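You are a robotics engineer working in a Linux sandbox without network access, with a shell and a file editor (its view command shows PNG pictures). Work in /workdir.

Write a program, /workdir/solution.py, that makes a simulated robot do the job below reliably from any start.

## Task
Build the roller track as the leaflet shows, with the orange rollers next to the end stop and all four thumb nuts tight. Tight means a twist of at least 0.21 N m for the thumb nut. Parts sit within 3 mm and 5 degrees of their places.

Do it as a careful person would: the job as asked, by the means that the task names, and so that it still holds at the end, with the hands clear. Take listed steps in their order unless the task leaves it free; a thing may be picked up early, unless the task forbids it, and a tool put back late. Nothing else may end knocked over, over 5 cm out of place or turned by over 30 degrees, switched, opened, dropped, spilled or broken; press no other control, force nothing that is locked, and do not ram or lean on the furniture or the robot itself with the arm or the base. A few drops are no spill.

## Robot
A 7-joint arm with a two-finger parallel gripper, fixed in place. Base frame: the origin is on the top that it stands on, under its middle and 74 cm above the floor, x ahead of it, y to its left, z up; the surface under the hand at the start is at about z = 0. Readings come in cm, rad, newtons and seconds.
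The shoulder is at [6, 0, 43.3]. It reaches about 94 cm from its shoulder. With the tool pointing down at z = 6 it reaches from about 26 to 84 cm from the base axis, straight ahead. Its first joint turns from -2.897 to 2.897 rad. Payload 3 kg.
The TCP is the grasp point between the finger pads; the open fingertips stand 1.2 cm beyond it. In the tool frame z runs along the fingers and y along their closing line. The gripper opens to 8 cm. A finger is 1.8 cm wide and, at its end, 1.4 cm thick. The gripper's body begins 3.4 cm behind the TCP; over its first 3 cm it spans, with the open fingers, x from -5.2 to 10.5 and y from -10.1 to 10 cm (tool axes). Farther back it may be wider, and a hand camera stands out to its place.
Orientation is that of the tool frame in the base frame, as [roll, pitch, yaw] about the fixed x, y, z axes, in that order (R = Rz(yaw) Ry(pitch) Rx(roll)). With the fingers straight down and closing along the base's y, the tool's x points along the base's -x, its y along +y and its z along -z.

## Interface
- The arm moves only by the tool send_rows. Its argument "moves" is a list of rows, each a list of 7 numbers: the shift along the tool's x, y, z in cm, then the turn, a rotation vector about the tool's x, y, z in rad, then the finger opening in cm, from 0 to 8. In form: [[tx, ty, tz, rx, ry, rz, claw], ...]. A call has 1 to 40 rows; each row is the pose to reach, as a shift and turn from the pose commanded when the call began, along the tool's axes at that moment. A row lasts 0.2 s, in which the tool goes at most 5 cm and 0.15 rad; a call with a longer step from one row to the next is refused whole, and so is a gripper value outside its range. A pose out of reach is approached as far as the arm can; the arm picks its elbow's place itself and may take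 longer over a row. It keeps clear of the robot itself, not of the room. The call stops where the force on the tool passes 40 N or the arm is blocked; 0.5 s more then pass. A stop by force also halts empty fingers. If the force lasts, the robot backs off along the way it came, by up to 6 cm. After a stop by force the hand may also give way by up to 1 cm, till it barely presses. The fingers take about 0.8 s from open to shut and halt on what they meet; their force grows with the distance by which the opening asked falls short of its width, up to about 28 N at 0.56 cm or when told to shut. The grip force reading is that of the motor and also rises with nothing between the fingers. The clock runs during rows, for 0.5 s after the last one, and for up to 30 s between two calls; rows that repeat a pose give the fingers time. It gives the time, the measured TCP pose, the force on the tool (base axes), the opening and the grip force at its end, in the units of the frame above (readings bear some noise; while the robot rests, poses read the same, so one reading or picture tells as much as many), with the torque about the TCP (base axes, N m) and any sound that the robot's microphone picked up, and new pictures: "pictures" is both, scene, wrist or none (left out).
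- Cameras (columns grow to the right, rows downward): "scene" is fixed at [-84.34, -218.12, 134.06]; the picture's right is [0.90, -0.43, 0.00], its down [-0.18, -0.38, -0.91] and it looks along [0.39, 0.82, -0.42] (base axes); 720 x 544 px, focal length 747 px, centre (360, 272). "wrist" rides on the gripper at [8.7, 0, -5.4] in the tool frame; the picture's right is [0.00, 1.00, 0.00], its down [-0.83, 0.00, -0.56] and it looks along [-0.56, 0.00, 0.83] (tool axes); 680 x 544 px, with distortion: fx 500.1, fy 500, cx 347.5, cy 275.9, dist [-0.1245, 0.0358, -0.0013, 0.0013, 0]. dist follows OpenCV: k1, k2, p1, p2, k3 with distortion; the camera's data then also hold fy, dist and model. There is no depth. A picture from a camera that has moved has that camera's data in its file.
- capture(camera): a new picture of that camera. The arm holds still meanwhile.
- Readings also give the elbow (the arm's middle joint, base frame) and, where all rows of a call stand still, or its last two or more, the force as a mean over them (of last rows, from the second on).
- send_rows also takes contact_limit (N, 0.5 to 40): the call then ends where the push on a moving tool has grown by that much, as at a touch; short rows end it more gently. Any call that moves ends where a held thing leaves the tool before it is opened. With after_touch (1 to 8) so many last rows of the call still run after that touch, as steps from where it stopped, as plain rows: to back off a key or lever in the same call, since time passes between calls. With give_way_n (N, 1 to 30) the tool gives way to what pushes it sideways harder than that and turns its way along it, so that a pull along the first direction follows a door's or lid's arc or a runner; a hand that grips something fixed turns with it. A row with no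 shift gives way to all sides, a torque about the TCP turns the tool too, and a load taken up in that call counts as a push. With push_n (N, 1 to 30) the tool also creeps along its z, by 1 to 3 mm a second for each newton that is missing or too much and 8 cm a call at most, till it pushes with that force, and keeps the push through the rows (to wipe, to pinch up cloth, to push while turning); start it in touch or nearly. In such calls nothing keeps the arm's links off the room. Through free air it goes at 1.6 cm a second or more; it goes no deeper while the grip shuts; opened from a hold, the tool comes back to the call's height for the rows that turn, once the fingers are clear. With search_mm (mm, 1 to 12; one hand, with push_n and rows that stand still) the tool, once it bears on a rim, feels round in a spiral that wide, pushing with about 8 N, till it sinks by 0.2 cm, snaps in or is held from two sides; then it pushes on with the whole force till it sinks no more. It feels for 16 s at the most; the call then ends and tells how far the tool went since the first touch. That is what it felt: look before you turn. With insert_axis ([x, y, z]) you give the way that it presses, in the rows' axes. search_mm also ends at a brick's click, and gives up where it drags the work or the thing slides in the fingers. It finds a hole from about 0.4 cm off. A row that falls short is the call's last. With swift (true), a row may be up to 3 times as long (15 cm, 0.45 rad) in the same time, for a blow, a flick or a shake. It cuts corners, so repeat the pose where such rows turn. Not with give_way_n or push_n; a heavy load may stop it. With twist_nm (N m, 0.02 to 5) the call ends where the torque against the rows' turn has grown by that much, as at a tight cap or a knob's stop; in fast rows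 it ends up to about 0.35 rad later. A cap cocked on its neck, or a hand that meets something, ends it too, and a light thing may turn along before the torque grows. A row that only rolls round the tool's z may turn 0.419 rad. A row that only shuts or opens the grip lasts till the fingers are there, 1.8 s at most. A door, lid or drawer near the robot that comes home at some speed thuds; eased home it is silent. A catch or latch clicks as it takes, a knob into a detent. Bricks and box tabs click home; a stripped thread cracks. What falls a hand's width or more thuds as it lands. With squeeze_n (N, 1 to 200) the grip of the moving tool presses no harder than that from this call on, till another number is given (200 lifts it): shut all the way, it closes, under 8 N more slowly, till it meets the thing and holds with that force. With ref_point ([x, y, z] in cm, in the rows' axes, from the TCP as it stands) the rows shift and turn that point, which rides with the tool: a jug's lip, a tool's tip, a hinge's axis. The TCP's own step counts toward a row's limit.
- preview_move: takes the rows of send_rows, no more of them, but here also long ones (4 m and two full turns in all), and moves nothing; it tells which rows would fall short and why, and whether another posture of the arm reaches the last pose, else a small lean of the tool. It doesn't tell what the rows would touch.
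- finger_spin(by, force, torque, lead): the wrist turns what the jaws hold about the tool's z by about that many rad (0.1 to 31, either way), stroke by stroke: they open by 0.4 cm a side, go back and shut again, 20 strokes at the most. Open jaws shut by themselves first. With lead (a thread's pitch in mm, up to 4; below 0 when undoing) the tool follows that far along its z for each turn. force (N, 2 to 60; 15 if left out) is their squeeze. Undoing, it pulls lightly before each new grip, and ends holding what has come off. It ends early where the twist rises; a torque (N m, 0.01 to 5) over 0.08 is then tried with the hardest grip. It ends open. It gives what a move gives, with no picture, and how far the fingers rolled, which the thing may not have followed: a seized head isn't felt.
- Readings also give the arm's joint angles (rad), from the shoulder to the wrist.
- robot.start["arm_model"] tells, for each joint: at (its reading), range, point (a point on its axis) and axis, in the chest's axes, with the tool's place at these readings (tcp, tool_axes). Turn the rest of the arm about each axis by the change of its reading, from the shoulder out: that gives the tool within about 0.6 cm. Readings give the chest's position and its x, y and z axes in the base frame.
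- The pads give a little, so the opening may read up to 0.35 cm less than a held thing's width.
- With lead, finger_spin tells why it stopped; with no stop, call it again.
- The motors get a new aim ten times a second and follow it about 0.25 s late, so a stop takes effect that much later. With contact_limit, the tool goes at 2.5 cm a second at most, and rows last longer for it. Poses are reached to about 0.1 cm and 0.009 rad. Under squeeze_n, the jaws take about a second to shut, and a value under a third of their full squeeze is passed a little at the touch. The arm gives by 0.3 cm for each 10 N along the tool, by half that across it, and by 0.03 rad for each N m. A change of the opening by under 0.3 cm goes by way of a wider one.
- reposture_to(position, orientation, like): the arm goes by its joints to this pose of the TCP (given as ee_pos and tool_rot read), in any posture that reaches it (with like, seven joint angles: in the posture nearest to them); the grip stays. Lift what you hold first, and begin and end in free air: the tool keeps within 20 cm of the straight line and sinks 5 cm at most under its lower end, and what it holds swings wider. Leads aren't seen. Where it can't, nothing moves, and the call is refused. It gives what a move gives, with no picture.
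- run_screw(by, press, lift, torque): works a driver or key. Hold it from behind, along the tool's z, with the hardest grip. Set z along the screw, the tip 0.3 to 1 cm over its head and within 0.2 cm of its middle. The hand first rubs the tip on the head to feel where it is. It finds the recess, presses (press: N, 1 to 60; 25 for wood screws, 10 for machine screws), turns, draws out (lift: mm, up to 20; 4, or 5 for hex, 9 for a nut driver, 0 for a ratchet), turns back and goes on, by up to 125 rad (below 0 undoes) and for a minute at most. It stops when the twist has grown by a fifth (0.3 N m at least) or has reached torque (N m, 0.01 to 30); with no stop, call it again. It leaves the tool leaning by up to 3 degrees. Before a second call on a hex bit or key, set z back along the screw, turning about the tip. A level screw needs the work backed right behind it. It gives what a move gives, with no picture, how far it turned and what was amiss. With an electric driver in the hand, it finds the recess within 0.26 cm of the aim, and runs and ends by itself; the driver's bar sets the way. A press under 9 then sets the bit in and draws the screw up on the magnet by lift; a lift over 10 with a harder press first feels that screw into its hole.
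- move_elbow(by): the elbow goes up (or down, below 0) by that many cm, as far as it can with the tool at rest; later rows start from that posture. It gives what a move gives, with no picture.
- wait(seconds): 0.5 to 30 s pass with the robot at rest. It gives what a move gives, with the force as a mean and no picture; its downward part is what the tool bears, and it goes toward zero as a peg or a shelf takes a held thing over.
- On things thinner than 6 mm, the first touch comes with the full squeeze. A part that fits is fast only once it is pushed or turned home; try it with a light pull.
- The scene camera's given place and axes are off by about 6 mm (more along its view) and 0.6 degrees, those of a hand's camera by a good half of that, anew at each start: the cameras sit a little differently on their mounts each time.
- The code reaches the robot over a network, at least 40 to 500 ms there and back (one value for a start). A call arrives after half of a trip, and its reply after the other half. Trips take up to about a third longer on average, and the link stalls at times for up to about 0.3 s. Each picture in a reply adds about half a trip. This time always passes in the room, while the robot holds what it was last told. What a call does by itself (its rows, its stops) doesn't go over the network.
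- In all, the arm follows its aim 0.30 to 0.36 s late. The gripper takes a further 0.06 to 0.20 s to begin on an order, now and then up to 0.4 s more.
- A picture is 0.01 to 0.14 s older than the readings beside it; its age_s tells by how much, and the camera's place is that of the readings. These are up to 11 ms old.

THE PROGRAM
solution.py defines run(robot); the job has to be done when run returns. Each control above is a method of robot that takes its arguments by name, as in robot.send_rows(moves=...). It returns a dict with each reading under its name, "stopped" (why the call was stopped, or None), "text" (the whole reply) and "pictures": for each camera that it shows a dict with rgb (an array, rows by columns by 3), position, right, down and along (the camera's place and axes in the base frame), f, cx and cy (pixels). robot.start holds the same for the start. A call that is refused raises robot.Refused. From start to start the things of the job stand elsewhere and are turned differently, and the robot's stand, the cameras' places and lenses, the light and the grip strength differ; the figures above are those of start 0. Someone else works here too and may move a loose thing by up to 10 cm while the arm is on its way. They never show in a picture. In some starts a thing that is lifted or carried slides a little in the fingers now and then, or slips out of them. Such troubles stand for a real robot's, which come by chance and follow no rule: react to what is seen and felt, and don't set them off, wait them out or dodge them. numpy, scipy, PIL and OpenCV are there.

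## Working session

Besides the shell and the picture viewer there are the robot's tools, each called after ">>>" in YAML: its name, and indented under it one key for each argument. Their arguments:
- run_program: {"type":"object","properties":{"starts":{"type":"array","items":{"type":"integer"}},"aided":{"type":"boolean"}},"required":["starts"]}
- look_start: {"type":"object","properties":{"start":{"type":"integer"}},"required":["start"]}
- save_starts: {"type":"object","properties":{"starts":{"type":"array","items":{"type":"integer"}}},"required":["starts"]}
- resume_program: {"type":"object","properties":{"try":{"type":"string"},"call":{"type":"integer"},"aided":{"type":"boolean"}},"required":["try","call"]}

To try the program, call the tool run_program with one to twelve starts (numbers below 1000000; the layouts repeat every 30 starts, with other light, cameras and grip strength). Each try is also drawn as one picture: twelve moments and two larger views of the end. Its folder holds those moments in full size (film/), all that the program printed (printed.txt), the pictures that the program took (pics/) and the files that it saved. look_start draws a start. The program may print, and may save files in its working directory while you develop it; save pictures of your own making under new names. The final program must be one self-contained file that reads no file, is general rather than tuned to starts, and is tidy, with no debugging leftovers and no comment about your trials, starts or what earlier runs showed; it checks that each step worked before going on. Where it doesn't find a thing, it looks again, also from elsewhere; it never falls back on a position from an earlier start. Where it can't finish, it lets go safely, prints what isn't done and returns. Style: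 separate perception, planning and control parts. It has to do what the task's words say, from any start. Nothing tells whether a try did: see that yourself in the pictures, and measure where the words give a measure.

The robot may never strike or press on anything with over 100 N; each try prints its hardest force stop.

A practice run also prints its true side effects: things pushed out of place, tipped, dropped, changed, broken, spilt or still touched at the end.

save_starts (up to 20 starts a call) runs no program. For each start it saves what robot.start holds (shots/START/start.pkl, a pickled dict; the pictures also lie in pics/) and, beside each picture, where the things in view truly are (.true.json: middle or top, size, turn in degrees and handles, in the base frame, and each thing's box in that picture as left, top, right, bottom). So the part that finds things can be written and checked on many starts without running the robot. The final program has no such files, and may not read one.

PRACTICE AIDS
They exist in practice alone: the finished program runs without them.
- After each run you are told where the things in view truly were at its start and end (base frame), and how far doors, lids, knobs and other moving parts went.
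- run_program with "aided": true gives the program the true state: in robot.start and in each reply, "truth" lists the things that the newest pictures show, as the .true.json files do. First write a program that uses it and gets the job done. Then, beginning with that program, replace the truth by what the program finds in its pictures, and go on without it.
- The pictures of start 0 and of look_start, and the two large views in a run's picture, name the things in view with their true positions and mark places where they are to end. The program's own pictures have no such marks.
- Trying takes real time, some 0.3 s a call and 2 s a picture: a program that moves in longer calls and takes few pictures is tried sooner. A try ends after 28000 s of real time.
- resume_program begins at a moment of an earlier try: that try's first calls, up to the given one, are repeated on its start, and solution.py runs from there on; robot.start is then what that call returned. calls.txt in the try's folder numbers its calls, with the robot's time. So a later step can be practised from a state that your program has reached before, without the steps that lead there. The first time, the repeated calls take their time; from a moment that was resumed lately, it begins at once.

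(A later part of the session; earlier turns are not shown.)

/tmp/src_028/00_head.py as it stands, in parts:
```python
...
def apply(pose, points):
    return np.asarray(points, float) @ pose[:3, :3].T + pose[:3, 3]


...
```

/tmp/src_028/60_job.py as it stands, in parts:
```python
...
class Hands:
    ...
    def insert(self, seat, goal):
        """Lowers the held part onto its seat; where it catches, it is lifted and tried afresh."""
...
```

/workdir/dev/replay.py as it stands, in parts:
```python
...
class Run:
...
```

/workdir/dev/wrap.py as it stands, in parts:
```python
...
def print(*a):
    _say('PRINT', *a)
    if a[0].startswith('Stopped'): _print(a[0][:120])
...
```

```bash
cd /workdir; cat src/50_arm.py src/55_scout.py src/28_bench.py
```

```text
# =============================================================================
# Control: moving the arm
# =============================================================================

class Slipped(Trouble):
    """The held part has left the fingers."""


class OutOfReach(Trouble):
    def __init__(self, pose):
        super().__init__("the arm does not reach a pose")
        self.pose = pose


def pose_of(reply):
    pose = shift(*reply["ee_pos"])
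    pose[:3, :3] = Rotation.from_euler("xyz", reply["tool_rot"]).as_matrix()
    return pose


def eased_path(first, second, stride, swing):
    """Poses along a straight way that begins and ends at half speed."""
    step = step_between(first, second)
    count = int(np.ceil(max(np.linalg.norm(step[:3]) / stride, np.linalg.norm(step[3:]) / swing, 1)))
    return [first @ nudge(step * min(k + 0.5, count) / count) for k in range(count + 1)]


class Arm:
    """The robot's controls in track coordinates. Every call checks that a held part is still there."""
    MOST_ROWS = 40

    def __init__(self, robot, calibration):
        self.robot, self.calibration, self.state = robot, calibration, robot.start
        self.mount = inverse(pose_of(self.state)) @ camera_pose(self.state["pictures"]["wrist"])
        self.kinematics = Kinematics(robot.start)
        self.opening, self.load = 8.0, None
        self._command = pose_of(self.state)

    @property
    def base(self):
        return self.calibration.base @ shift(*self.calibration.tool_offset)

    @property
    def pose(self):
        return self.base @ pose_of(self.state)

    @property
    def aim(self):
        """The pose that the robot's rows count from: what it was last told, corrected by the readings."""
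        return self.base @ self._command

    @property
    def joints(self):
        return np.array(self.state["joint angles"])

    @property
    def gap(self):
        return self.state["finger_gap"]

    @property
    def twist(self):
        """The torque with which the tool turns something about its own z axis."""
        return -float(np.dot(self.state["torque"], pose_of(self.state)[:3, 2]))

    def _call(self, control, aim, **arguments):
        """Runs a control that should end at the aim, and tells whether it was stopped."""
        try:
            self.state = control(**arguments)
        except self.robot.Refused as refusal:
            raise OutOfReach(aim) from refusal
        stopped = bool(self.state["stopped"])
        lag = step_between(aim, self.pose)
        followed = not stopped and "push_n" not in arguments and is_small(lag, 0.3, 0.03)
        self._command = inverse(self.base) @ aim @ nudge(lag * (0.5 if followed else 1.0))
        if self.load and (self.gap < 0.6 * self.load.width - 0.1 or "left the tool" in self.state["text"]):
            kind, self.load = self.load, None
            raise Slipped(f"the {kind.name} slipped out of the fingers")
        return stopped

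    def _send(self, steps, **options):
        rows = [[*map(float, step), float(self.opening)] for step in steps]
        return self._call(self.robot.send_rows, self.aim @ nudge(steps[-1]), moves=rows, **options)

    def through(self, poses, **options):
        """Moves through poses that lie a row apart, and tells whether that was stopped."""
        for first in range(0, len(poses), self.MOST_ROWS):
            if self._send([step_between(self.aim, pose) for pose in poses[first:first + self.MOST_ROWS]], **options):
                return True
        return False

    def move(self, goal):
        """Goes straight to a pose through free air."""
        if is_small(step_between(self.aim, goal), 0.02, 0.002):
            return
        pace = 0.7 if self.load else 1.0
        stopped = self.through(eased_path(self.aim, goal, 3.5 * pace, 0.13 * pace))
        if stopped or not is_small(step_between(self.pose, goal), 0.8, 0.05):
            raise OutOfReach(goal)

    def swing(self, goal, posture, splits=3):
        """Goes by the joints to a posture; where the robot finds no way there, in two halves."""
        told = inverse(self.base) @ goal
        try:
            stopped = self._call(self.robot.reposture_to, goal, position=told[:3, 3].tolist(), like=posture.tolist(),
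                                 orientation=Rotation.from_matrix(told[:3, :3]).as_euler("xyz").tolist())
        except OutOfReach:
            if not splits:
                raise
            middle = (self.joints + posture) / 2
            self.swing(self.kinematics.forward(middle[None])[0][0], middle, splits - 1)
            self.swing(goal, posture, splits - 1)
        else:
            if stopped:
                raise OutOfReach(goal)

    def travel(self, route, opening=None):
        """Takes a route; an empty hand ends with the given opening, and is no wider on the way."""
        if not self.load:
            self.open_to(min(opening, self.opening))
        for leg in route.legs:
            if leg.posture is None:
                self.move(leg.pose)
            else:
                self.swing(leg.pose, leg.posture)
        if not self.load:
            self.open_to(opening)

    def settle(self, goal):
        """Goes to a pose, and takes out what the readings show of an error."""
        self.move(goal)
        for _ in range(3):
            if is_small(step_between(self.pose, goal), 0.09, 0.006):
                return
            self.through([goal])
        if not is_small(step_between(self.pose, goal), 0.3, 0.025):
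            raise OutOfReach(goal)

    def retreat(self, length):
        """Draws the tool back along its own axis, as far as that goes."""
        if length > 0:
            self.through(eased_path(self.aim, self.aim @ shift(z=-length), 2.0, 0.1))

    def creep(self, poses, limit):
        """Goes slowly through some poses, and tells whether a touch ended that."""
        return self.through(poses, contact_limit=limit)

    def press(self, force):
        """Goes down in small steps until the tool bears with this force, and tells whether it does."""
        for _ in range(8):
            if self.state["force"][2] > force:
                return True
            self.through([raised(self.aim, -0.1)])
        return False

    def rub(self, corners, push, stride):
        """Moves through some corners while the tool keeps pushing along its z axis."""
        return self.through(along(self.aim, corners, stride), push_n=push)

    def feel_for_hole(self):
        return self._send([np.zeros(6)] * 5, push_n=8.0, search_mm=4.0)

    def roll(self, angle, pace=0.32, lead=0.0, **options):
        """Turns about the tool's z axis, going forward by the lead for each whole turn."""
        angles = np.linspace(0, angle, int(np.ceil(abs(angle) / pace)) + 1)[1:]
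        return self._send([np.array([0, 0, lead * share / (2 * np.pi), 0, 0, share]) for share in angles], **options)

    def rest(self):
        self._call(self.robot.wait, self.aim, seconds=0.5)

    def open_to(self, opening):
        self.load = None
        for _ in range(2):
            if abs(opening - self.opening) > 0.01 or abs(opening - self.gap) > 0.3:
                self.opening = opening
                self._send([np.zeros(6)])

    def grip(self, kind, squeeze=200.0):
        """Shuts the fingers, and tells whether they hold something as wide as this kind of part."""
        self.opening = 0.0
        self._send([np.zeros(6)] * 2, squeeze_n=squeeze)
        self.load = kind if -0.4 < self.gap - kind.width < 0.3 else None
        return self.load is not None

    def look(self):
        picture = self.robot.capture(camera="wrist")["pictures"]["wrist"]
        return View(picture, pose_of(self.state), self.gap, self.calibration)


# =============================================================================
# Control: getting about and looking round
# =============================================================================

OVERVIEW = [(-6, -42), (-6, -21), (-6, 0), (-6, 21), (-6, 42), (-22, 42)]
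CLOSER_VIEW = [*[(2, y) for y in range(-45, 50, 15)], *[(-17, y) for y in range(45, -50, -15)],
               (-32, -40), (-32, 35), (-32, 52), (-12, 56)]


class Scout:
    """Takes the camera round, and keeps the bench up to date with what it shows."""

    def __init__(self, arm, bench):
        self.arm, self.bench = arm, bench

    def planner(self):
        arm = self.arm
        arm.kinematics.base = arm.base
        return Planner(arm.kinematics, self.bench, arm.joints, arm.aim)

    def travel(self, plan, opening=None):
        """Takes the route that plan(planner) gives, or a new one where the arm falls short; tells whether it arrived."""
        for _ in range(4):
            route = plan(self.planner())
            if route is None:
                break
            try:
                self.arm.travel(route, opening)
                return True
            except OutOfReach as trouble:
                self.bench.out_of_reach.append(trouble.pose)
        return False

    def go(self, goal, opening, then=()):
        """Brings the empty hand to a pose, and tells whether it arrived."""
        return self.travel(lambda planner: planner.route(goal, hand(opening), then), opening)

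    def look_from(self, poses):
        """A list with the view from the first of the poses that can be reached; else an empty one."""
        return [self.arm.look()] if any(self.go(pose, 8.0) for pose in poses) else []

    def look_at(self, places, range_):
        return [view for place in places
                for view in self.look_from(viewpoints(np.r_[place, 0][:3], range_, self.arm.mount, self.arm.base))]

    def survey(self):
        """Finds the frame, and then everything round it."""
        self._find_frame()
        views = self.look_at(OVERVIEW, 46)
        frame = fit(FRAME, np.eye(4), views, (1, 1, 0, 0, 0, 0.03), 14)
        self.bench.calibration.base = inverse(frame.pose) @ self.bench.calibration.base
        self.bench.ends = table_ends(views)
        self.find_leaflet()
        self.bench.surveyed = True
        for end, yaw in itertools.product((1, -1), np.pi * np.array([0.5, 1.0, 1.5, 0.0])):
            views += self.look_from([pointing_down(0, end * 17.5, 14, yaw)])
        if calibrate(views) < 0.5:
            raise Trouble("the frame does not look as it should")
        self.bench.seats = seats_in_order(slot_end(views))
        self.find_leaflet()
        self.bench.leaflet_home = self.bench.leaflet.place
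        for kind in PARTS:
            for thing in distinct(self._finds([kind], views))[:self.bench.missing(kind)]:
                self.bench.add(thing)
        self.search()

    def _find_frame(self):
        self.arm.retreat(42 - self.arm.aim[2, 3])
        views = []
        for place in ((38, 0), (32, -28), (32, 28), (52, 0), (10, -42), (10, 42)):
            views += self.look_at([place], 60)
            frame = spot_frame(views) if views else None
            if frame is not None:
                self.bench.calibration.base = inverse(frame)
                self.bench.out_of_reach.clear()
                return
        raise Trouble("the blue frame is nowhere to be seen")

    def find_leaflet(self):
        views = []
        for y, range_, slant in ((0, 42, 0.2), (0, 52, 0.35), (-12, 42, 0.2), (12, 42, 0.2)):
            pose = aimed(pointing_down(0, 0, 0, np.pi) @ turn(y=slant), np.array([14, y, 8]), range_, self.arm.mount)
            views += self.look_from([pose])
            leaflet = find_leaflet(views, FRAME.solids) if views else None
            if leaflet:
                self.bench.leaflet = leaflet
                return
        raise Trouble("the leaflet is nowhere to be seen")

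    def _finds(self, kinds, views, askew=False):
        """The plausible new parts that the views show."""
        bench = self.bench
        finds = [thing for kind in kinds for thing in find(kind, views, bench.blockers(), askew)]
        if kinds[0] in ROLLERS:
            rollers = [thing for thing in (*bench.loose, *bench.built.values()) if thing.kind in ROLLERS]
            finds += find_on_rollers(kinds[0], rollers, views, bench.blockers())
        return list(filter(bench.is_plausible, finds))

    def _bears_out(self, thing):
        """Whether a look from closer by shows a doubtful part too."""
        found = refit(thing, self.look_at([thing.place], 24), self.bench.blockers(), extra_leeway=ASKEW / 2)
        if found is None or found.support < 0.7:
            self.bench.mistaken.append(thing)
        return thing not in self.bench.mistaken

    def _note(self, part, views):
        """Adds the missing parts of a kind that the views show, in whatever way they lie."""
        bench, found = self.bench, []
        for askew in (False, True):
            if sum(map(is_certain, found)) < bench.missing(part):
                found = distinct(found + self._finds([kind for kind in LOOKS if kind.upright is part], views, askew))
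        for thing in found[:bench.missing(part) + 2]:
            if bench.missing(part) and (is_certain(thing) or self._bears_out(thing)):
                bench.add(thing)

    def search(self, near=None):
        """Looks for the missing parts: first round a place, then all over the table."""
        rounds = [(OVERVIEW, 50), (CLOSER_VIEW, 33)]
        if near is not None:
            rounds = [([near[:2] + step for step in ((0, 0), (0, -9), (0, 9))], 38), *rounds]
        for places, range_ in rounds:
            if any(map(self.bench.missing, PARTS)):
                views = self.look_at(places, range_)
                for part in PARTS if views else ():
                    self._note(part, views)
        if any(map(self.bench.missing, PARTS)):
            self.bench.mistaken.clear()

    def look_again(self, thing):
        """Corrects a part's pose, and which way up a nut lies, by a new picture; tells whether it was there."""
        views, blockers = [self.arm.look()], self.bench.blockers(thing)
        kinds = (NUT, NUT_ON_HEAD) if thing.kind in (NUT, NUT_ON_HEAD) else (thing.kind,)
        fits = [refit(Thing(kind, thing.pose), views, blockers, extra_leeway=ASKEW / 2 * is_askew(thing)) for kind in kinds]
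        for found in distinct(filter(None, fits))[:1]:
            thing.kind, thing.pose = found.kind, found.pose
        return any(fits)

    def look_at_held(self, kind, held):
        """A part's pose in the tool's axes, as a new picture shows it; or None."""
        for _ in range(2):
            found = find_held(kind, held, self.arm.look(), self.bench.blockers())
            if found is not None:
                return found
            self.arm.rest()
        return None

    def confirms(self, seat, views):
        """Whether the part on a seat is seen to sit as it should, in these views or else from elsewhere."""
        thing = self.bench.built[seat]
        for range_ in (None, 26, 34):
            views = self.look_at([thing.place], range_) if range_ else views
            found = refit(thing, views, self.bench.blockers(thing), extra_leeway=ASKEW / 2)
            if found and seat.holds(found.pose):
                return True
        return False

    def inspect(self):
        """Looks over what has been built, and returns the seats whose parts do not sit as they should."""
        views = self.look_at([(0, y, RAIL_TOP) for y in (-15, 0, 15)], 30) if self.bench.built else []
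        return [seat for seat in self.bench.built if not self.confirms(seat, views)]


# =============================================================================
# What is known of the bench
# =============================================================================

DELIVERED_IN = {STEEL_ROLLER: CRADLE, ORANGE_ROLLER: CRADLE, STOP: HOLDER}


def in_frame(place):
    return abs(place[0]) < RAIL_OUTER and abs(place[1]) < RAIL_LENGTH / 2 + 1.5


@dataclass(frozen=True, eq=False)
class Seat:
    """A place for a part: where it ends, and from what height above that it is guided."""
    name: str
    kind: Kind
    pose: np.ndarray
    entry: float
    built_in: bool = True

    def holds(self, pose, slack=1.0):
        """Whether a part of the right kind with this pose sits level on the seat."""
        if not self.built_in:
            return pose[2, 3] < self.pose[2, 3] + 0.6
        step = inverse(self.pose) @ pose
        square = np.linalg.norm(step[2 if self.kind is NUT else 1:3, 0]) < 0.04 * slack
        return bool(square and np.linalg.norm(step[:3, 3]) < 0.35 * slack)

    def has_caught(self, thing):
        """Whether a loose part already sits on the seat or, being a nut, anywhere on its stud."""
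        rise = np.clip(thing.place[2] - self.pose[2, 3], 0, self.entry) if self.kind is NUT else 0.0
        return thing.kind is self.kind and self.holds(raised(thing.pose, -rise))


def seats_in_order(stop_end):
    """The seats in the leaflet's order; stop_end is the end of the frame with the slot."""
    kinds = [STEEL_ROLLER] * 7 + [ORANGE_ROLLER] * 2
    rails = (("far", STUD_ACROSS), ("near", -STUD_ACROSS))
    bar_top = RAIL_TOP + BAR.height
    return [
        *[Seat(f"{kind.name} in notch {number}", kind, level(0, stop_end * along, ROLLER_SEAT), 2.1)
          for number, (kind, along) in enumerate(zip(kinds, NOTCHES), 1)],
        Seat("end stop in its slot", STOP, level(0, stop_end * SLOT, SLOT_FLOOR + STOP.height / 2), RAIL_TOP - SLOT_FLOOR),
        *[Seat(f"guide bar on the {rail} rail", BAR, level(x, 0, RAIL_TOP + BAR.height / 2, np.pi / 2), STUD_TOP - RAIL_TOP)
          for rail, x in rails],
        *[Seat(f"thumb nut on the {side} {rail} stud", NUT, level(x, y, bar_top + NUT_HEIGHT / 2), STUD_TOP - bar_top)
          for rail, x in rails for side, y in (("left", STUD_ALONG), ("right", -STUD_ALONG))]]


@dataclass
class Bench:
    """What is known to stand where."""
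    calibration: Calibration
    surveyed: bool = False
    ends: tuple = (-90.0, 90.0)
    leaflet: Thing = None
    leaflet_home: np.ndarray = None
    leaflet_pushed: bool = False
    holder: np.ndarray = None
    cradles: list = field(default_factory=list)
    fixtures: list = field(default_factory=list)
    loose: list = field(default_factory=list)
    seats: list = field(default_factory=list)
    built: dict = field(default_factory=dict)
    mistaken: list = field(default_factory=list)
    out_of_reach: list = field(default_factory=list)

    def is_plausible(self, thing):
        """Whether a find is new, rests on something, and lies neither inside a fixture nor where it proved a mistake."""
        known = [*self.loose, *self.built.values(), self.leaflet, *(other for other in self.mistaken if other.kind is thing.kind)]
        fixed, rest = (Space(solids).room([thing.pose], thing.kind.solids)[0]
                       for solids in (FRAME.solids + self.fixtures, self.obstacles()))
        return not (any(map(thing.meets, known)) or (is_askew(thing) and rest > 0.5)
                    or (thing.kind.upright is NUT and fixed < -0.3))

    def add(self, thing):
        """Notes a loose part; one that stands as it was delivered has a holder under it."""
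        self.loose.append(thing)
        if thing.kind in DELIVERED_IN and not is_askew(thing):
            self.fixtures += placed(level(*thing.place[:2], 0.0, heading(thing.pose)), DELIVERED_IN[thing.kind])
            if thing.kind in ROLLERS:
                self.cradles.append(thing.pose)
            elif self.holder is None:
                self.holder = thing.pose

    def open_seats(self):
        return [seat for seat in self.seats if seat not in self.built]

    def missing(self, kind):
        """How many parts of a kind are still needed and have not been found."""
        return sum(seat.kind is kind for seat in self.open_seats()) - len(self.of_kind(kind))

    def of_kind(self, kind):
        return [thing for thing in self.loose if thing.kind.upright is kind]

    def parts(self, without=None):
        things = [*self.loose, *self.built.values(), self.leaflet]
        return [solid for thing in things if thing not in (None, without) for solid in thing.solids]

    def blockers(self, without=None):
        """What may hide a part from the camera."""
        return placed(self.calibration.base, STAND[:1]) + FRAME.solids[:2] + self.parts(without)

    def _beyond(self, end):
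        """The room past an end of the table. Behind the stop's holder, the wrist may reach out a little, high up."""
        if self.holder is None or self.holder[1, 3] * end < 0:
            return [span((-90, 90), (end, 3 * end), (0, 120))]
        return [span((-90, 90), (end, 3 * end), (0, 12)), span((-3, 90), (end, 3 * end), (0, 120)),
                span((-90, 90), (1.2 * end, 3 * end), (0, 120))]

    def obstacles(self, without=None):
        """What the arm must keep clear of. Before the survey, that is all the room above the table."""
        around = placed(self.calibration.base, STAND) + [solid for end in self.ends for solid in self._beyond(end)]
        if not self.surveyed:
            return around + [span((-150, 150), (-150, 150), (0, LEAFLET_HEIGHT))]
        table = [span((-150, 150), (-150, 150), (-10, -0.05)), span((33, 90), (-150, 150), (0, 120))]
        return around + table + FRAME.solids + STUDS + self.fixtures + self.parts(without)
```

```bash
cd /workdir; sed -n '345,480p' runs/028_start273/trace.txt | sed 's/-0\.0\b/0/g; s/\b0\.0\b/0/g; s/, /,/g; s/  */ /g' | cut -c1-190
```

```text
[1355 c748] roll 0.09 False z 8.39 tw 0.16 F [0.5,-0.9,0.3] q7 -3.23
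[1356 c749] roll 0.09 False z 8.39 tw 0.12 F [1.2,-2.9,-0.6] q7 -3.15
[1358 c750] roll 0.09 False z 8.39 tw -0.02 F [0.3,-0.7,-0.3] q7 -3.08
[1359 c751] roll 0.09 False z 8.39 tw -0.02 F [-1.5,-2.2,-0.3] q7 -3.01
[1360 c752] roll 0.09 False z 8.39 tw 0.35 F [0.3,-1.0,0.4] q7 -2.95
[1360 c752] let go at [8.74,-16.11,7.84]
[1363 c755] confirm thumb nut on the right far stud True p148 [([0.06,0.01,0.07,0,0,0],0.94)] err [-0.02,0,0.17]
[1363 c755] ADVANCE thumb nut on the left near stud
[1363 c755] take thumb n [-19.89,27.46,0.76] y0.00 s1.00 grip [0,0,-0.7,0,0,0] 5.0 -> thumb nut on the left near stud
[1363 c755] steer -ss-- [-0.8,0.4,0.2,2.4,-0.3,0.4,-3.0] [0.6,0.4,0,2.7,-2.5,0,-0.1]
[1373 c761] again True p149 d [-0.01,-0.02,0.01,0,0] s0.81 err [-0.02,0.05,0.14]
[1376 c762] creep False left [0.08,0.04,-0.18] F [0.1,-0.2,-0.1] T [-0.02,0.02,0.01]
[1382 c767] creep False left [0.05,0.03,-1.4] F [-0.5,-0.2,1.1] T [-0.01,0.01,0.01]
[1382 c767] !! take OutOfReach the arm does not reach a pose
[1382 c767] PRINT Trouble with the thumb nut on the left near stud: the arm does not reach a pose.
[1382 c767] let go at [-19.98,27.42,2.32]
[1384 c769] ADVANCE thumb nut on the left near stud
[1384 c769] take thumb n [-19.9,27.45,0.77] y0.00 s1.00 grip [0.17,0,-0.89,0,-0.25,0] 5.0 -> parking place
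[1384 c769] steer --s- [0.5,0.4,0.1,2.7,-2.4,0,-0.1] [0.6,0.6,-0.1,2.5,-2.5,-0.3,-0.2]
[1392 c775] again True p150 d [0.01,0.02,0.01,0,0] s0.58 err [0,0.06,0.14]
[1395 c776] creep False left [0.07,-0.02,0.01] F [0,0.4,0.6] T [-0.01,-0.02,-0.01]
[1398 c778] creep False left [-0.01,-0.03,0] F [0.8,0.6,0.2] T [-0.01,-0.01,0.01]
[1400 c779] grip False 0 24.7 [-19.7,27.49,1.65]
[1402 c780] !! take Lost the thumb nut is not where it was
[1402 c780] PRINT Trouble with the thumb nut on the left near stud: the thumb nut is not where it was.
[1402 c780] let go at [-19.87,27.49,1.12]
[1404 c782] search ['thumb nut'] [-19.89,27.46,0.77]
[1404 c782] steer -ss- [0.6,0.6,-0.1,2.5,-2.4,-0.3,-0.3] [-1.4,1.4,1.7,2.8,-0.8,1.6,1.4]
[1404 c783] REFUSED reposture_to it found no way there; nothing moved [0.59,0.63,-0.12,2.54,-2.36,-0.28,-0.3] [-1.23,0.7,1.28,3.0,-1.0,0.56,-3.26]
[1408 c785] REFUSED reposture_to it found no way there; nothing moved [-0.3,0.65,0.56,2.77,-1.69,0.13,-1.76] [-1.23,0.7,1.28,3.0,-1.0,0.56,-3.26]
[1410 c787] REFUSED reposture_to it found no way there; nothing moved [-0.74,0.66,0.91,2.88,-1.33,0.33,-2.51] [-1.23,0.7,1.28,3.0,-1.0,0.56,-3.26]
[1410 c788] REFUSED reposture_to it found no way there; nothing moved [-0.74,0.66,0.91,2.88,-1.33,0.33,-2.51] [-0.99,0.68,1.09,2.94,-1.16,0.44,-2.88]
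[1410 c788] !! swing OutOfReach the arm does not reach a pose
[1410 c788] steer -ss- [-0.7,0.7,0.9,2.9,-1.3,0.3,-2.5] [0.5,-0.4,0,2.8,0.3,1.2,0.3]
[1470 c808] steer -ss- [0.6,-0.3,0.2,2.5,0.5,1.5,0.6] [-1.3,0.7,0.8,2.2,-2.5,0.1,-1.3]
[1508 c812] steer -s- [-1.2,0.7,0.8,2.2,-2.6,0.1,-1.3] [-1.6,0.4,1.3,2.6,-2.6,0.2,-1.1]
[1511 c815] steer -ss- [-1.6,0.4,1.3,2.6,-2.6,0.2,-1.1] [-0.8,0.9,0,1.1,-0.4,1.5,-0.7]
[1539 c836] move off by [0.35,-0.12,-0.2,0,0,0]
[1550 c847] steer -sss-- [-1.1,0.3,-0.2,2.2,-0.7,0.9,-0.8] [1.5,0,0,2.7,0,1.1,0]
[1558 c851] STOP send_rows stopped in row 4: the arm was blocked (hand on something outside); the commanded pose is now the measured one
[1560 c851] !! move OutOfReach the arm does not reach a pose
[1560 c852] STOP send_rows stopped in row 2: the arm was blocked (hand on something outside); the commanded pose is now the measured one
[1561 c852] !! move OutOfReach the arm does not reach a pose
[1561 c853] STOP send_rows stopped in row 2: the arm was blocked; the commanded pose is now the measured one
[1562 c853] !! move OutOfReach the arm does not reach a pose
[1562 c854] STOP send_rows stopped in row 3: the arm was blocked (hand on something outside); the commanded pose is now the measured one
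[1563 c854] !! move OutOfReach the arm does not reach a pose
[1563 c855] STOP send_rows stopped in row 2: the arm was blocked; the commanded pose is now the measured one
[1564 c855] !! move OutOfReach the arm does not reach a pose
[1564 c856] STOP send_rows stopped in row 3: the arm was blocked (hand on something outside); the commanded pose is now the measured one
[1565 c856] !! move OutOfReach the arm does not reach a pose
[1569 c858] steer -s- [1.4,-0.2,-0.1,3.0,1.5,0.6,-0.3] [1.2,0.1,0,2.5,1.8,0.2,0.9]
[1573 c861] add thumb n [-29.17,29.82,0.75] y0.00 s1.00 err [0.02,0.02,0.12]
[1573 c861] ADVANCE thumb nut on the left near stud
[1573 c861] take thumb n [-22.81,21.87,0.76] y0.00 s0.99 grip [0.45,0,-1.0,1.08,0,-2.95] 5.0 -> parking place
[1599 c864] again True p179 d [-0.04,-0.04,0,0,0] s1.00 err [-0.07,-0.06,0.13]
[1599 c864] !! take Trouble the thumb nut has moved
[1599 c864] PRINT Trouble with the thumb nut on the left near stud: the thumb nut has moved.
[1599 c864] let go at [-17.4,21.85,7.61]
[1602 c866] ADVANCE thumb nut on the left near stud
[1602 c866] drag head nu [-22.85,21.83,0.76] y0.00 s0.99 [-22.77,21.83,3.06] [-1.0,3.0,0]
[1622 c869] again True p180 d [0.06,0.04,-0.01,0,0] s1.00 err [-0.01,-0.03,0.13]
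[1622 c869] !! drag Trouble the thumb nut has moved
[1622 c869] PRINT Trouble with the thumb nut on the left near stud: the thumb nut has moved.
[1622 c869] let go at [-17.88,21.88,8.61]
[1626 c871] ADVANCE thumb nut on the left near stud
[1626 c871] take thumb n [-22.8,21.87,0.76] y0.00 s0.99 grip [0.45,0,-1.0,1.08,0,-2.95] 5.0 -> parking place
[1629 c874] again True p181 d [-0.07,-0.03,0,0,0] s1.00 err [-0.08,-0.06,0.12]
[1629 c874] !! take Trouble the thumb nut has moved
[1629 c874] PRINT Trouble with the thumb nut on the left near stud: the thumb nut has moved.
[1629 c874] let go at [-17.66,21.88,7.4]
[1632 c876] ADVANCE thumb nut on the left near stud
[1632 c876] drag head nu [-22.87,21.84,0.76] y0.00 s0.99 [-22.78,21.84,3.05] [-1.0,3.0,0]
[1654 c879] again True p182 d [0.11,0.01,-0.01,0,0] s0.97 err [0.02,-0.04,0.12]
[1654 c879] !! drag Trouble the thumb nut has moved
[1654 c879] PRINT Trouble with the thumb nut on the left near stud: the thumb nut has moved.
[1654 c879] let go at [-18.09,21.82,8.89]
[1657 c881] ADVANCE thumb nut on the left near stud
[1657 c881] take thumb n [-22.76,21.86,0.75] y0.00 s0.99 grip [0.45,0,-1.0,1.08,0,-2.95] 5.0 -> parking place
[1660 c884] again True p183 d [-0.11,0,0,0,0] s0.97 err [-0.08,-0.04,0.12]
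[1660 c884] !! take Trouble the thumb nut has moved
[1660 c884] PRINT Trouble with the thumb nut on the left near stud: the thumb nut has moved.
[1660 c884] let go at [-17.37,21.82,7.3]
[1663 c886] ADVANCE thumb nut on the left near stud
[1663 c886] drag head nu [-22.87,21.85,0.75] y0.00 s0.99 [-22.78,21.85,3.05] [-1.0,3.0,0]
[1684 c889] again True p184 d [0,-0.02,0,0,0] s1.00 err [-0.08,-0.07,0.12]
[1690 c894] creep True left [-0.41,-0.04,-0.35] F [0.3,0.4,0.7] T [0.02,-0.01,-0.01]
[1692 c896] press True [0.7,-0.7,9.0]
[1695 c897] creep False left [0.03,0.06,-0.06] F [0.9,-1.3,3.4] T [-0.02,0,0]
[1697 c898] search ['thumb nut'] [-23.86,24.83,0.75]
[1712 c906] move off by [-0.42,-0.01,0.05,0,0,0]
[1712 c907] add thumb n [-23.83,24.84,0.75] y0.00 s0.98 err [-0.04,0.04,0.12]
[1712 c907] ADVANCE thumb nut on the left near stud
[1712 c907] take thumb n [-23.83,24.84,0.75] y0.00 s0.98 grip [0.5,0,-0.98,1.22,0,-2.89] 5.0 -> parking place
[1721 c910] again True p188 d [0.06,-0.02,0,0,0] s0.86 err [0.01,0.02,0.12]
[1724 c911] creep False left [-0.04,-0.04,-0.29] F [-0.1,-0.3,0.2] T [0.01,0.01,0]
[1728 c913] creep False left [-0.01,0.04,-0.11] F [0.5,0.7,0.2] T [0,-0.02,-0.01]
[1729 c914] grip True 2.54 31.6 [-23.26,24.76,1.84]
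[1733 c918] held p189 d [-0.02,-0.003,0.034,0] err [0.12,-0.02,0.1]
[1733 c918] steer -ss- [0.8,0.5,-0.2,2.7,0.8,0.8,-0.2] [0.8,0.7,0,2.6,2.4,0.9,-0.1]
[1739 c922] held p190 d [0.002,-0.034,0.051,0] err [-0.06,-0.14,0.17]
[1744 c925] creep True left [-0.01,-0.11,-0.36] F [-0.6,0,0.6] T [0.04,-0.01,0.02]
[1744 c926] held p191 d [0.018,-0.036,0.025,0] err [-0.05,-0.1,0.21]
[1744 c926] let go at [-14.03,41.1,0.84]
[1747 c928] search ['thumb nut'] [-14.0,41.0,0.75]
[1754 c933] steer -s-- [0.7,-0.1,-0.1,2.6,0.3,1.2,0.4] [0.9,0.2,0,2.2,0.5,1.2,0.6]
[1759 c937] add thumb n [-13.98,41.19,0.76] y0.00 s0.99 err [0,0,0.13]
[1759 c937] ADVANCE thumb nut on the left near stud
[1759 c937] take thumb n [-13.98,41.19,0.76] y0.00 s0.99 grip [0,0,-0.7,0,0,-3.14] 5.0 -> thumb nut on the left near stud
[1776 c942] again True p195 d [0.01,0.02,0.01,0,0] s0.56 err [0.01,0.02,0.14]
[1779 c943] creep False left [0.15,0.24,-0.02] F [0.5,-0.2,-1.0] T [0,-0.01,0.02]
[1785 c948] creep False left [-0.06,-0.14,0.06] F [0.2,-0.1,0.2] T [-0.01,0.02,0.01]
[1787 c949] grip True 2.56 31.2 [-13.93,41.36,1.41]
[1790 c953] held p196 d [-0.003,0.01,0.047,0] err [-0.08,0.03,0.23]
[1790 c953] steer -s- [1.0,0.6,0,2.7,-0.1,-0.1,1.1] [0.2,0.5,-0.1,2.6,-2.7,-0.1,-3.4]
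[1790 c954] REFUSED reposture_to it found no way there; nothing moved [0.99,0.6,-0.03,2.68,-0.12,-0.14,1.09] [0.28,0.39,-0.18,2.59,-2.74,-0.18,-3.43]
[1795 c956] REFUSED reposture_to it found no way there; nothing moved [0.61,0.5,-0.08,2.64,-1.43,-0.15,-1.18] [0.28,0.39,-0.18,2.59,-2.74,-0.18,-3.43]
[1801 c960] held p197 d [0,-0.026,0.03,0] err [-0.07,-0.02,0.22]
[1806 c963] creep True left [0.02,0.03,-0.55] F [0.3,-0.4,0.3] T [-0.02,-0.02,0.01]
[1813 c965] creep True left [0,0,0.59] F [0.1,-0.7,-0.1] T [0,0,-0.05]
[1813 c965] add thumb n [-8.7,16.1,7.6] y0.00 s1.00 err [-0.12,0.1,-1.73]
[1826 c971] roll 5.40 False z 8.21 tw -0.00 F [-3.1,-3.4,0.2] q7 1.36
[1841 c977] roll 5.40 False z 8.24 tw 0.01 F [-0.3,0.1,0] q7 1.35
[1857 c984] roll 5.40 False z 8.32 tw 0.03 F [1.2,-2.3,4.4] q7 1.34
[1873 c990] roll 5.40 False z 8.26 tw 0.03 F [-0.1,0.5,0.3] q7 1.33
[1888 c997] roll 5.40 False z 8.15 tw 0.01 F [-0.3,0.7,-0.6] q7 1.33
[1903 c1003] roll 5.40 False z 8.31 tw 0.01 F [-0.1,-0.3,2.6] q7 1.32
[1919 c1012] roll 5.40 True z 8.26 tw -0.08 F [-1.1,0,0.7] q7 -0.87
[1929 c1018] roll 0.09 False z 8.29 tw 0.42 F [0.1,1.9,4.4] q7 -3.39
[1929 c1018] let go at [-8.69,16.06,7.73]
[1933 c1021] confirm thumb nut on the left near stud True p198 [([-0.03,-0.01,0.02,0,0,0],0.96)] err [-0.02,0,0.17]
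[1933 c1021] ADVANCE thumb nut on the right near stud
[1933 c1021] !! _advance Lost the hand cannot get at the thumb nut
[1933 c1021] PRINT Trouble with the thumb nut on the right near stud: the hand cannot get at the thumb nut.
[1933 c1021] let go at [-8.59,16.31,14.02]
[1957 c1023] search ['thumb nut'] [-29.17,29.82,0.75]
```

```bash
cd /workdir; cat > /tmp/a.py <<'E'
import sys; sys.path.insert(0,'/workdir/dev')
from replay import *
r=Run('028_start273')
for l in r.log:
    if l['tag']=='call' and 759<=l['call']<=781:
        o=l['o']; print(l['call'],l['name'],{k:(np.round(v[0],2).tolist(),v[1]) if k=='moves' else v for k,v in l['kw'].items() if k not in('like','position','orientation')},apply(r.base,o['ee_pos']).round(2),'gap',o['finger_gap'],o['stopped'], np.round(o['joint angles'],2).tolist(), [x for x in o.get('text','').split('\n') if 'short' in x or 'reach' in x][:2])
E
python /tmp/a.py | cut -c1-330; grep -n "take thumb\|drag " runs/027_start213/trace.txt runs/028_start243/trace.txt | sed 's/-0\.0\b/0/g; s/\b0\.0\b/0/g; s/, /,/g; s/  */ /g'| cut -c1-200; cat src/30_kin.py src/35_route.py
```

```text
759 send_rows {'moves': ([-0.04, -0.0, 3.01, -0.0, -0.0, 0.0, 3.6], 2)} [-19.91  27.48   9.53] gap 3.56 None [0.55, 0.41, 0.04, 2.75, -2.4, 0.03, -0.14] []
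760 send_rows {'moves': ([0.0, 0.0, 0.0, 0.0, 0.0, 0.0, 5.0], 1)} [-19.91  27.48   9.52] gap 4.94 None [0.55, 0.41, 0.04, 2.75, -2.4, 0.03, -0.14] []
762 send_rows {'moves': ([0.0, 0.02, 5.64, 0.0, -0.0, -0.0, 5.0], 12), 'contact_limit': 8.0} [-19.98  27.41   4.05] gap 4.94 None [0.41, 0.64, 0.18, 2.66, -2.51, 0.18, -0.07] []
763 send_rows {'moves': ([0.04, -0.02, 0.09, 0.0, -0.0, -0.0, 5.0], 2)} [-19.85  27.43   3.93] gap 4.94 None [0.41, 0.64, 0.17, 2.65, -2.51, 0.18, -0.08] []
764 send_rows {'moves': ([-0.02, -0.01, 0.03, 0.0, -0.0, 0.0, 5.0], 1)} [-19.86  27.43   3.94] gap 4.94 None [0.41, 0.64, 0.17, 2.65, -2.51, 0.18, -0.08] []
765 send_rows {'moves': ([-0.02, -0.01, 0.04, 0.0, -0.0, 0.0, 5.0], 1)} [-19.92  27.49   3.86] gap 4.94 None [0.4, 0.65, 0.18, 2.65, -2.52, 0.18, -0.07] []
766 send_rows {'moves': ([0.01, 0.02, -0.0, -0.0, 0.0, -0.0, 5.0], 1)} [-19.83  27.44   3.84] gap 4.94 None [0.39, 0.65, 0.18, 2.65, -2.52, 0.18, -0.07] []
767 send_rows {'moves': ([-0.03, 0.0, 2.39, -0.0, 0.0, -0.0, 5.0], 7), 'contact_limit': 8.0} [-19.95  27.42   2.87] gap 4.94 None [0.39, 0.68, 0.18, 2.64, -2.52, 0.21, -0.07] ["out of reach, approached as far as the arm can: row 4 (row 4: the arm would meet the robot's body; short by 0.3 cm and 0.0 rad)"]
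768 send_rows {'moves': ([0.0, 0.0, 0.0, 0.0, 0.0, 0.0, 5.44], 1)} [-19.95  27.42   2.86] gap 5.46 None [0.4, 0.68, 0.18, 2.64, -2.53, 0.2, -0.07] []
769 send_rows {'moves': ([-0.0, -0.0, -6.0, 0.0, 0.0, 0.0, 5.44], 4)} [-19.87  27.52   8.88] gap 5.46 None [0.52, 0.44, 0.07, 2.74, -2.42, 0.05, -0.14] []
770 send_rows {'moves': ([0.0, 0.0, 0.0, 0.0, 0.0, 0.0, 5.0], 1)} [-19.87  27.53   8.87] gap 4.94 None [0.53, 0.44, 0.07, 2.74, -2.42, 0.05, -0.14] []
771 send_rows {'moves': ([-0.02, 0.03, -3.0, -0.0, 0.0, 0.0, 5.0], 2)} [-19.84  27.45  12.03] gap 4.94 None [0.73, 0.31, -0.14, 2.8, -2.3, -0.05, -0.25] []
772 send_rows {'moves': ([5.93, 2.48, 0.09, -0.0, 0.0, 0.0, 5.0], 3)} [-13.85  25.    11.72] gap 4.94 None [0.65, 0.37, -0.26, 2.69, -2.37, -0.13, -0.35] []
773 reposture_to {} [-17.75  27.45   9.42] gap 4.94 None [0.66, 0.57, -0.18, 2.55, -2.42, -0.32, -0.22] []
774 send_rows {'moves': ([0.0, 0.0, 0.01, -0.0, -0.0, -0.0, 5.0], 2)} [-17.8   27.38   9.5 ] gap 4.94 None [0.65, 0.56, -0.17, 2.56, -2.42, -0.32, -0.22] []
776 send_rows {'moves': ([0.04, -0.04, 5.63, -0.0, -0.0, -0.0, 5.0], 12), 'contact_limit': 8.0} [-19.19  27.48   3.97] gap 4.94 None [0.48, 0.74, -0.01, 2.51, -2.36, -0.17, -0.31] []
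777 send_rows {'moves': ([0.03, 0.01, -0.02, 0.0, 0.0, -0.0, 5.0], 2)} [-19.18  27.48   3.96] gap 4.94 None [0.48, 0.74, -0.01, 2.51, -2.36, -0.17, -0.31] []
778 send_rows {'moves': ([0.03, 0.0, 2.38, 0.0, 0.0, -0.0, 5.0], 7), 'contact_limit': 8.0} [-19.7   27.49   1.66] gap 4.94 None [0.39, 0.82, 0.06, 2.48, -2.37, -0.1, -0.34] []
779 send_rows {'moves': ([0.0, 0.0, 0.0, 0.0, 0.0, 0.0, 0.0], 2), 'squeeze_n': 200.0} [-19.7   27.49   1.65] gap 0.0 None [0.39, 0.82, 0.06, 2.48, -2.37, -0.1, -0.34] []
780 send_rows {'moves': ([0.0, 0.0, 0.0, 0.0, 0.0, 0.0, 5.0], 1)} [-19.7   27.49   1.65] gap 4.99 None [0.39, 0.82, 0.06, 2.48, -2.37, -0.1, -0.34] []
781 send_rows {'moves': ([0.0, 0.0, 0.0, 0.0, 0.0, 0.0, 5.49], 1)} [-19.7   27.49   1.64] gap 5.46 None [0.39, 0.82, 0.06, 2.48, -2.37, -0.1, -0.34] []
runs/027_start213/trace.txt:173:[ 614 c328] drag guide b [-12.03,1.91,0.89] y1.55 s0.99 [-12.03,1.91,2.99] [-2.0,0,0]
runs/027_start213/trace.txt:205:[ 727 c387] take thumb n [-19.36,44.78,0.76] y0.00 s0.96 grip [0,0,-0.7,0,0,1.57] 5.0 -> thumb nut on the left far stud
runs/027_start213/trace.txt:232:[ 906 c466] take thumb n [-12.04,26.39,0.74] y0.00 s0.94 grip [0,0,-0.7,0,0,0.26] 5.0 -> thumb nut on the right far stud
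runs/027_start213/trace.txt:260:[1084 c548] take thumb n [-19.87,27.45,0.72] y0.00 s0.99 grip [0,0,-0.7,0,0,0] 5.0 -> thumb nut on the left near stud
runs/028_start243/trace.txt:269:[ 956 c498] drag guide b [-12.04,1.9,0.89] y1.55 s0.99 [-12.04,1.9,2.99] [-2.0,0,0]
runs/028_start243/trace.txt:296:[1051 c549] take thumb n [-19.36,44.8,0.77] y0.00 s0.96 grip [0,0,-0.7,0,0,1.57] 5.0 -> thumb nut on the left far stud
runs/028_start243/trace.txt:321:[1220 c626] take thumb n [-12.04,26.4,0.76] y0.00 s0.97 grip [0,0,-0.7,0,0,0.26] 5.0 -> thumb nut on the right far stud
runs/028_start243/trace.txt:345:[1383 c701] take thumb n [-19.87,27.46,0.75] y0.00 s0.98 grip [0,0,-0.7,0,0,0] 5.0 -> thumb nut on the left near stud
runs/028_start243/trace.txt:373:[1560 c785] take thumb n [-22.8,21.88,0.75] y0.00 s0.99 grip [0.44,-0.12,-1.0,-0.99,0.13,2.72] 5.0 -> parking place
runs/028_start243/trace.txt:380:[1574 c792] drag head nu [-22.83,21.88,0.75] y0.00 s0.99 [-22.74,21.88,3.04] [-1.0,3.0,0]
runs/028_start243/trace.txt:388:[1608 c812] take thumb n [-23.62,24.91,0.76] y0.00 s0.97 grip [0.5,0,-0.98,1.22,0,-2.89] 5.0 -> parking place
runs/028_start243/trace.txt:403:[1668 c843] take thumb n [-13.84,40.98,0.76] y0.00 s0.95 grip [0,0,-0.7,0,0,-1.57] 5.0 -> thumb nut on the right near stud
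runs/028_start243/trace.txt:460:[2036 c951] drag edge nu [10.38,21.15,3.95] y3.14 s0.80 tilt [-0.08,0] [10.65,21.44,6.72] [4.5,3.0,0]
runs/028_start243/trace.txt:463:[2043 c955] !! drag Lost the thumb nut is not where it was

# =============================================================================
# Planning: the arm's postures
# =============================================================================

class Kinematics:
    """Forward and inverse kinematics, for many postures at a time."""

    def __init__(self, start):
        model = start["arm_model"]
        chest = shift(*start["chest position"])
        chest[:3, :3] = np.array(start["chest axes"]).T
        self.rest = np.array(model["at"])
        self.low, self.high = np.array(model["range"]).T
        self.points = apply(chest, model["point"])
        axes = np.array(model["axis"]) @ chest[:3, :3].T
        self.axes = axes / np.linalg.norm(axes, axis=1, keepdims=True)
        self.crosses = np.array([np.cross(np.eye(3), axis) for axis in self.axes])
        tool = shift(*model["tcp"])
        tool[:3, :3] = Rotation.from_matrix(np.array(model["tool_axes"]).T).as_matrix()
        self.tool = chest @ tool
        self.base = np.eye(4)

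    def forward(self, joints):
        """Tool poses, and a point on and the direction of each joint's axis."""
        angles = (joints - self.rest)[:, :, None, None]
        turns = np.eye(3) + np.sin(angles) * self.crosses + (1 - np.cos(angles)) * (self.crosses @ self.crosses)
        links = np.tile(np.eye(4), (len(joints), 7, 1, 1))
        links[:, :, :3, :3] = turns
        links[:, :, :3, 3] = self.points - np.einsum("njab,jb->nja", turns, self.points)
        links[:, 0] = self.base @ links[:, 0]
        for joint in range(1, 7):
            links[:, joint] = links[:, joint - 1] @ links[:, joint]
        points = np.einsum("njab,jb->nja", links[:, :, :3, :3], self.points) + links[:, :, :3, 3]
        return links[:, 6] @ self.tool, points, np.einsum("njab,jb->nja", links[:, :, :3, :3], self.axes)

    def solve(self, goals, joints, rounds=12, tidy=False):
        """Joint angles for the goals, found from those given, and which of them arrive."""
        lever = 30.0
        for count in range(rounds, -1, -1):
            tools, points, axes = self.forward(joints)
            rotations = Rotation.from_matrix(goals[:, :3, :3] @ tools[:, :3, :3].transpose(0, 2, 1))
            errors = np.hstack([(goals[:, :3, 3] - tools[:, :3, 3]) / lever, rotations.as_rotvec()])
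            arrived = np.abs(errors).max(1) < 1e-3
            if count == 0 or (arrived.all() and not tidy):
                return joints, arrived
            jacobians = np.concatenate([np.cross(axes, tools[:, None, :3, 3] - points) / lever, axes], 2)
            inverses = jacobians @ np.linalg.inv(jacobians.transpose(0, 2, 1) @ jacobians + 1e-4 * np.eye(6))
            steps = np.einsum("nja,na->nj", inverses, errors)
            if tidy and count > 5:
                wish = self._comfort_step(joints)
                steps += wish - np.einsum("nja,nka,nk->nj", inverses, jacobians, wish)
            steps /= np.maximum(1.0, np.abs(steps).max(1, keepdims=True) / 0.4)
            joints = np.clip(joints + steps, self.low, self.high)

    def _comfort_step(self, joints):
        """Leads away from the joints' ends and keeps the elbow upright."""
        wish = np.clip(self.low + 0.45 - joints, 0, None) - np.clip(joints - self.high + 0.45, 0, None)
        wish[:, 2] -= 0.3 * joints[:, 2]
        return wish

    def slack(self, joints):
        """How far the tightest joint is from its end."""
        return np.minimum(joints - self.low, self.high - joints).min(-1)

    def is_tidy(self, joints):
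        """Whether the elbow is about upright and the wrist not turned over."""
        return abs(joints[2]) < 1.0 and abs(joints[4]) < 1.3

    def postures(self, goal, near):
        """The different postures that reach a pose, the most comfortable first."""
        x, y, _ = apply(inverse(self.base), goal[:3, 3]) - self.points[0]
        seeds = [[np.arctan2(y, x), 0.5, 0.0, 2.2, wrist, 0.5, roll]
                 for wrist in (0.0, -2.3, 2.3) for roll in (-2.8, -0.8, 1.2)]
        joints, arrived = self.solve(np.tile(goal, (len(seeds) + 1, 1, 1)), np.vstack([near, seeds]), 30, True)
        found = []
        for posture in sorted(joints[arrived & (self.slack(joints) > 0.08)], key=lambda q: self.effort(q, near)):
            if all(np.abs(posture - other).max() > 0.4 for other in found):
                found.append(posture)
        return found

    def effort(self, joints, near):
        return (0.15 * np.abs(joints - near).max() + 0.4 * abs(joints[2]) + 0.1 * abs(joints[4])
                + 4 * max(0.0, 0.35 - self.slack(joints)))

    def follow(self, joints, path):
        """The postures along a path of tool poses, or None if the arm cannot keep to it."""
        result = []
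        for goal in path:
            found, arrived = self.solve(goal[None], joints[None])
            if not arrived[0] or self.slack(found[0]) < 0.04 or np.abs(found[0] - joints).max() > 0.35:
                return None
            joints = found[0]
            result.append(joints)
        return np.array(result)

# =============================================================================
# Planning: ways that keep clear of things
# =============================================================================

TIGHT, ROOMY, WIDE = 0.08, 0.7, 2.2  # clearances: beside a part, on a straight way, on a swing of the joints


def is_direct(tools):
    """Whether a swing keeps near to the straight line between its ends, with the fingers downwards."""
    places = tools[:, :3, 3]
    return (np.linalg.norm(places - np.linspace(places[0], places[-1], len(places)), axis=1).max() < 11
            and places[:, 2].min() > places[[0, -1], 2].min() - 3
            and tools[:, 2, 2].max() < tools[[0, -1], 2, 2].max() + 0.15)


@dataclass
class Leg:
    """A straight move to a pose or, with a posture, a swing of the joints."""
    pose: np.ndarray
    posture: np.ndarray = None


@dataclass
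class Route:
    legs: list
    joints: np.ndarray


class Router:
    """Plans moves of the tool, with the solids that ride on it, among obstacles."""

    def __init__(self, kinematics, space, solids, out_of_reach):
        self.kinematics, self.space, self.solids, self.out_of_reach = kinematics, space, solids, out_of_reach

    def shuns(self, poses):
        """Whether one of the poses is close to one that the arm has failed to reach."""
        return any(is_small(step_between(pose, other), 2.5, 0.1) for pose in poses for other in self.out_of_reach)

    def clear(self, start, corners, margin):
        return self.space.room(along(start, corners), self.solids).min() >= margin

    def can_leave(self, start, corners):
        """Whether a way out keeps clear or, from a place that is too tight already, gets no tighter."""
        return self.clear(start, corners, min(TIGHT, self.space.room([start], self.solids)[0] - 0.02))

    def arm_clear(self, postures):
        """Whether the forearm and the wrist, taken as a row of balls, keep clear."""
        points = self.kinematics.forward(postures[::2])[1]
        balls = [shift(*(share * elbow + (1 - share) * wrist))
                 for elbow, wrist in points[:, [3, 5]] for share in (0.0, 0.25, 0.5)]
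        return self.space.room(balls, [box(NOTHING, (14, 14, 14), 7.0)]).min() > 0

    def follow(self, joints, start, corners):
        """The posture after straight moves through some corners, or None if the arm cannot make them."""
        if not corners:
            return joints
        postures = None if self.shuns(corners) else self.kinematics.follow(joints, along(start, corners, 2.5))
        return postures[-1] if postures is not None and self.arm_clear(postures) else None

    def routes(self, joints, start, goal, then=()):
        """Routes to the goal that leave the arm able to go on through the corners in then, the best first."""
        postures = self.kinematics.postures(goal, joints)
        postures = [posture for posture in postures if self.follow(posture, goal, then) is not None]
        if not postures or self.shuns([goal]) or self.space.room([goal], self.solids)[0] < TIGHT:
            return
        plain = self._plain(joints, start, goal, then)
        if plain and (self.kinematics.is_tidy(plain.joints) or np.abs(plain.joints - joints).max() < 0.3):
            yield plain
            plain = None
        leaving = list(itertools.islice(self._ways_out(joints, start), 2))
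        yield from filter(None, (self._steered(leaving, posture, goal) for posture in postures[:4]))
        if plain:
            yield plain

    def route(self, *ends):
        return next(self.routes(*ends), None)

    def _ways(self, start, goal, margin):
        """Lists of corners: up, across, and down again; each way is taken as low as it can be."""
        if self.clear(start, [goal], margin if distance(start, goal) > 2 else TIGHT):
            yield [goal]
        step = step_between(start, goal)
        angle = np.linalg.norm(step[3:])
        half_turns = [start @ turn(*step[3:] / 2) @ turn(z=extra) for extra in (0, np.pi)[:1 + (abs(step[5]) > 0.4)]]
        middle = (start[:3, 3] + goal[:3, 3]) / 2
        for via_x, via in itertools.product((middle[0], 0.0), half_turns):
            for height in max(start[2, 3], goal[2, 3]) + np.array([0, 1, 2, 3.5, 5, 7, 10, 14, 20, 28]):
                first, last = (raised(pose, height - pose[2, 3]) for pose in (start, goal))
                across = [shift(*([via_x, middle[1], height] - via[:3, 3])) @ via, last]
                if via_x == middle[0] and via is half_turns[0] and angle < 2.8:
                    across = [last]
                if not (self.can_leave(start, [first]) and self.clear(last, [goal], TIGHT)):
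                    break
                if self.clear(first, across, margin):
                    yield [first, *across, goal]
                    break

    def _plain(self, joints, start, goal, then):
        """A route of straight moves, on which the arm picks its postures itself."""
        for corners in self._ways(start, goal, ROOMY):
            end = self.follow(joints, start, corners)
            if end is not None and self.follow(end, goal, then) is not None:
                return Route([Leg(corner) for corner in corners], end)
        return None

    def _ways_out(self, joints, pose):
        """Short ways from a pose into free air, each with the posture after it; a roll frees a wrist at its end."""
        ways = ((0, 0), (2, 0), (4, 0), (7, 0), (3, 0.3), (7, 0.3), (12, 0), (12, 0.4), (7, 0.8), (20, 0.4))
        rolls = (0, -0.6, 0.6) if self.kinematics.slack(joints) < 0.08 else (0,)
        for rolled, (rise, share) in itertools.product((pose @ turn(z=roll) for roll in rolls), ways):
            last = shift(-share * pose[0, 3], -0.3 * share * pose[1, 3], rise) @ rolled
            corners = [raised(rolled, 3), last] if share else [last]
            if self.space.room([last], self.solids)[0] > WIDE and self.can_leave(pose, corners):
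                end = self.follow(joints, pose, corners)
                if end is not None:
                    yield corners, end

    def _steered(self, leaving, posture, goal):
        """A route on which the arm leaves by one of some ways and, swinging in free air, goes over to a posture."""
        arriving = itertools.islice(self._ways_out(posture, goal), 2)
        for (out, first), (back, last) in zip(itertools.cycle(leaving), arriving):
            for corners in self._ways(out[-1], back[-1], WIDE):
                swings = self._swings(first, along(out[-1], corners, 2.5)[::-3][::-1], last)
                if swings:
                    return Route([*map(Leg, out), *swings, *map(Leg, [*back[:-1], goal])], posture)
        return None

    def _swings(self, first, poses, last):
        """The fewest swings from one posture to another that stop at some of the poses on the way, or None."""
        postures, arrived = self.kinematics.solve(np.array(poses), np.linspace(first, last, len(poses) + 1)[1:], 20)
        usable = arrived & (self.kinematics.slack(postures) > 0.04)
        stops = [Leg(pose, posture) for pose, posture in itertools.compress(zip(poses, postures), usable)
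                 if not self.shuns([pose])]
        legs = [Leg(None, first)]
        while legs[-1].pose is not poses[-1]:
            reached = next((k for k in reversed(range(len(stops))) if self._can_swing(legs[-1].posture, stops[k].posture)), None)
            if reached is None:
                return None
            legs.append(stops[reached])
            stops = stops[reached + 1:]
        return legs[1:]

    def _can_swing(self, first, last):
        swing = np.linspace(first, last, 4 + int(14 * np.abs(last - first).max()))
        tools = self.kinematics.forward(swing)[0]
        return is_direct(tools) and self.space.room(tools, self.solids).min() > 0.7 * WIDE and self.arm_clear(swing)
```

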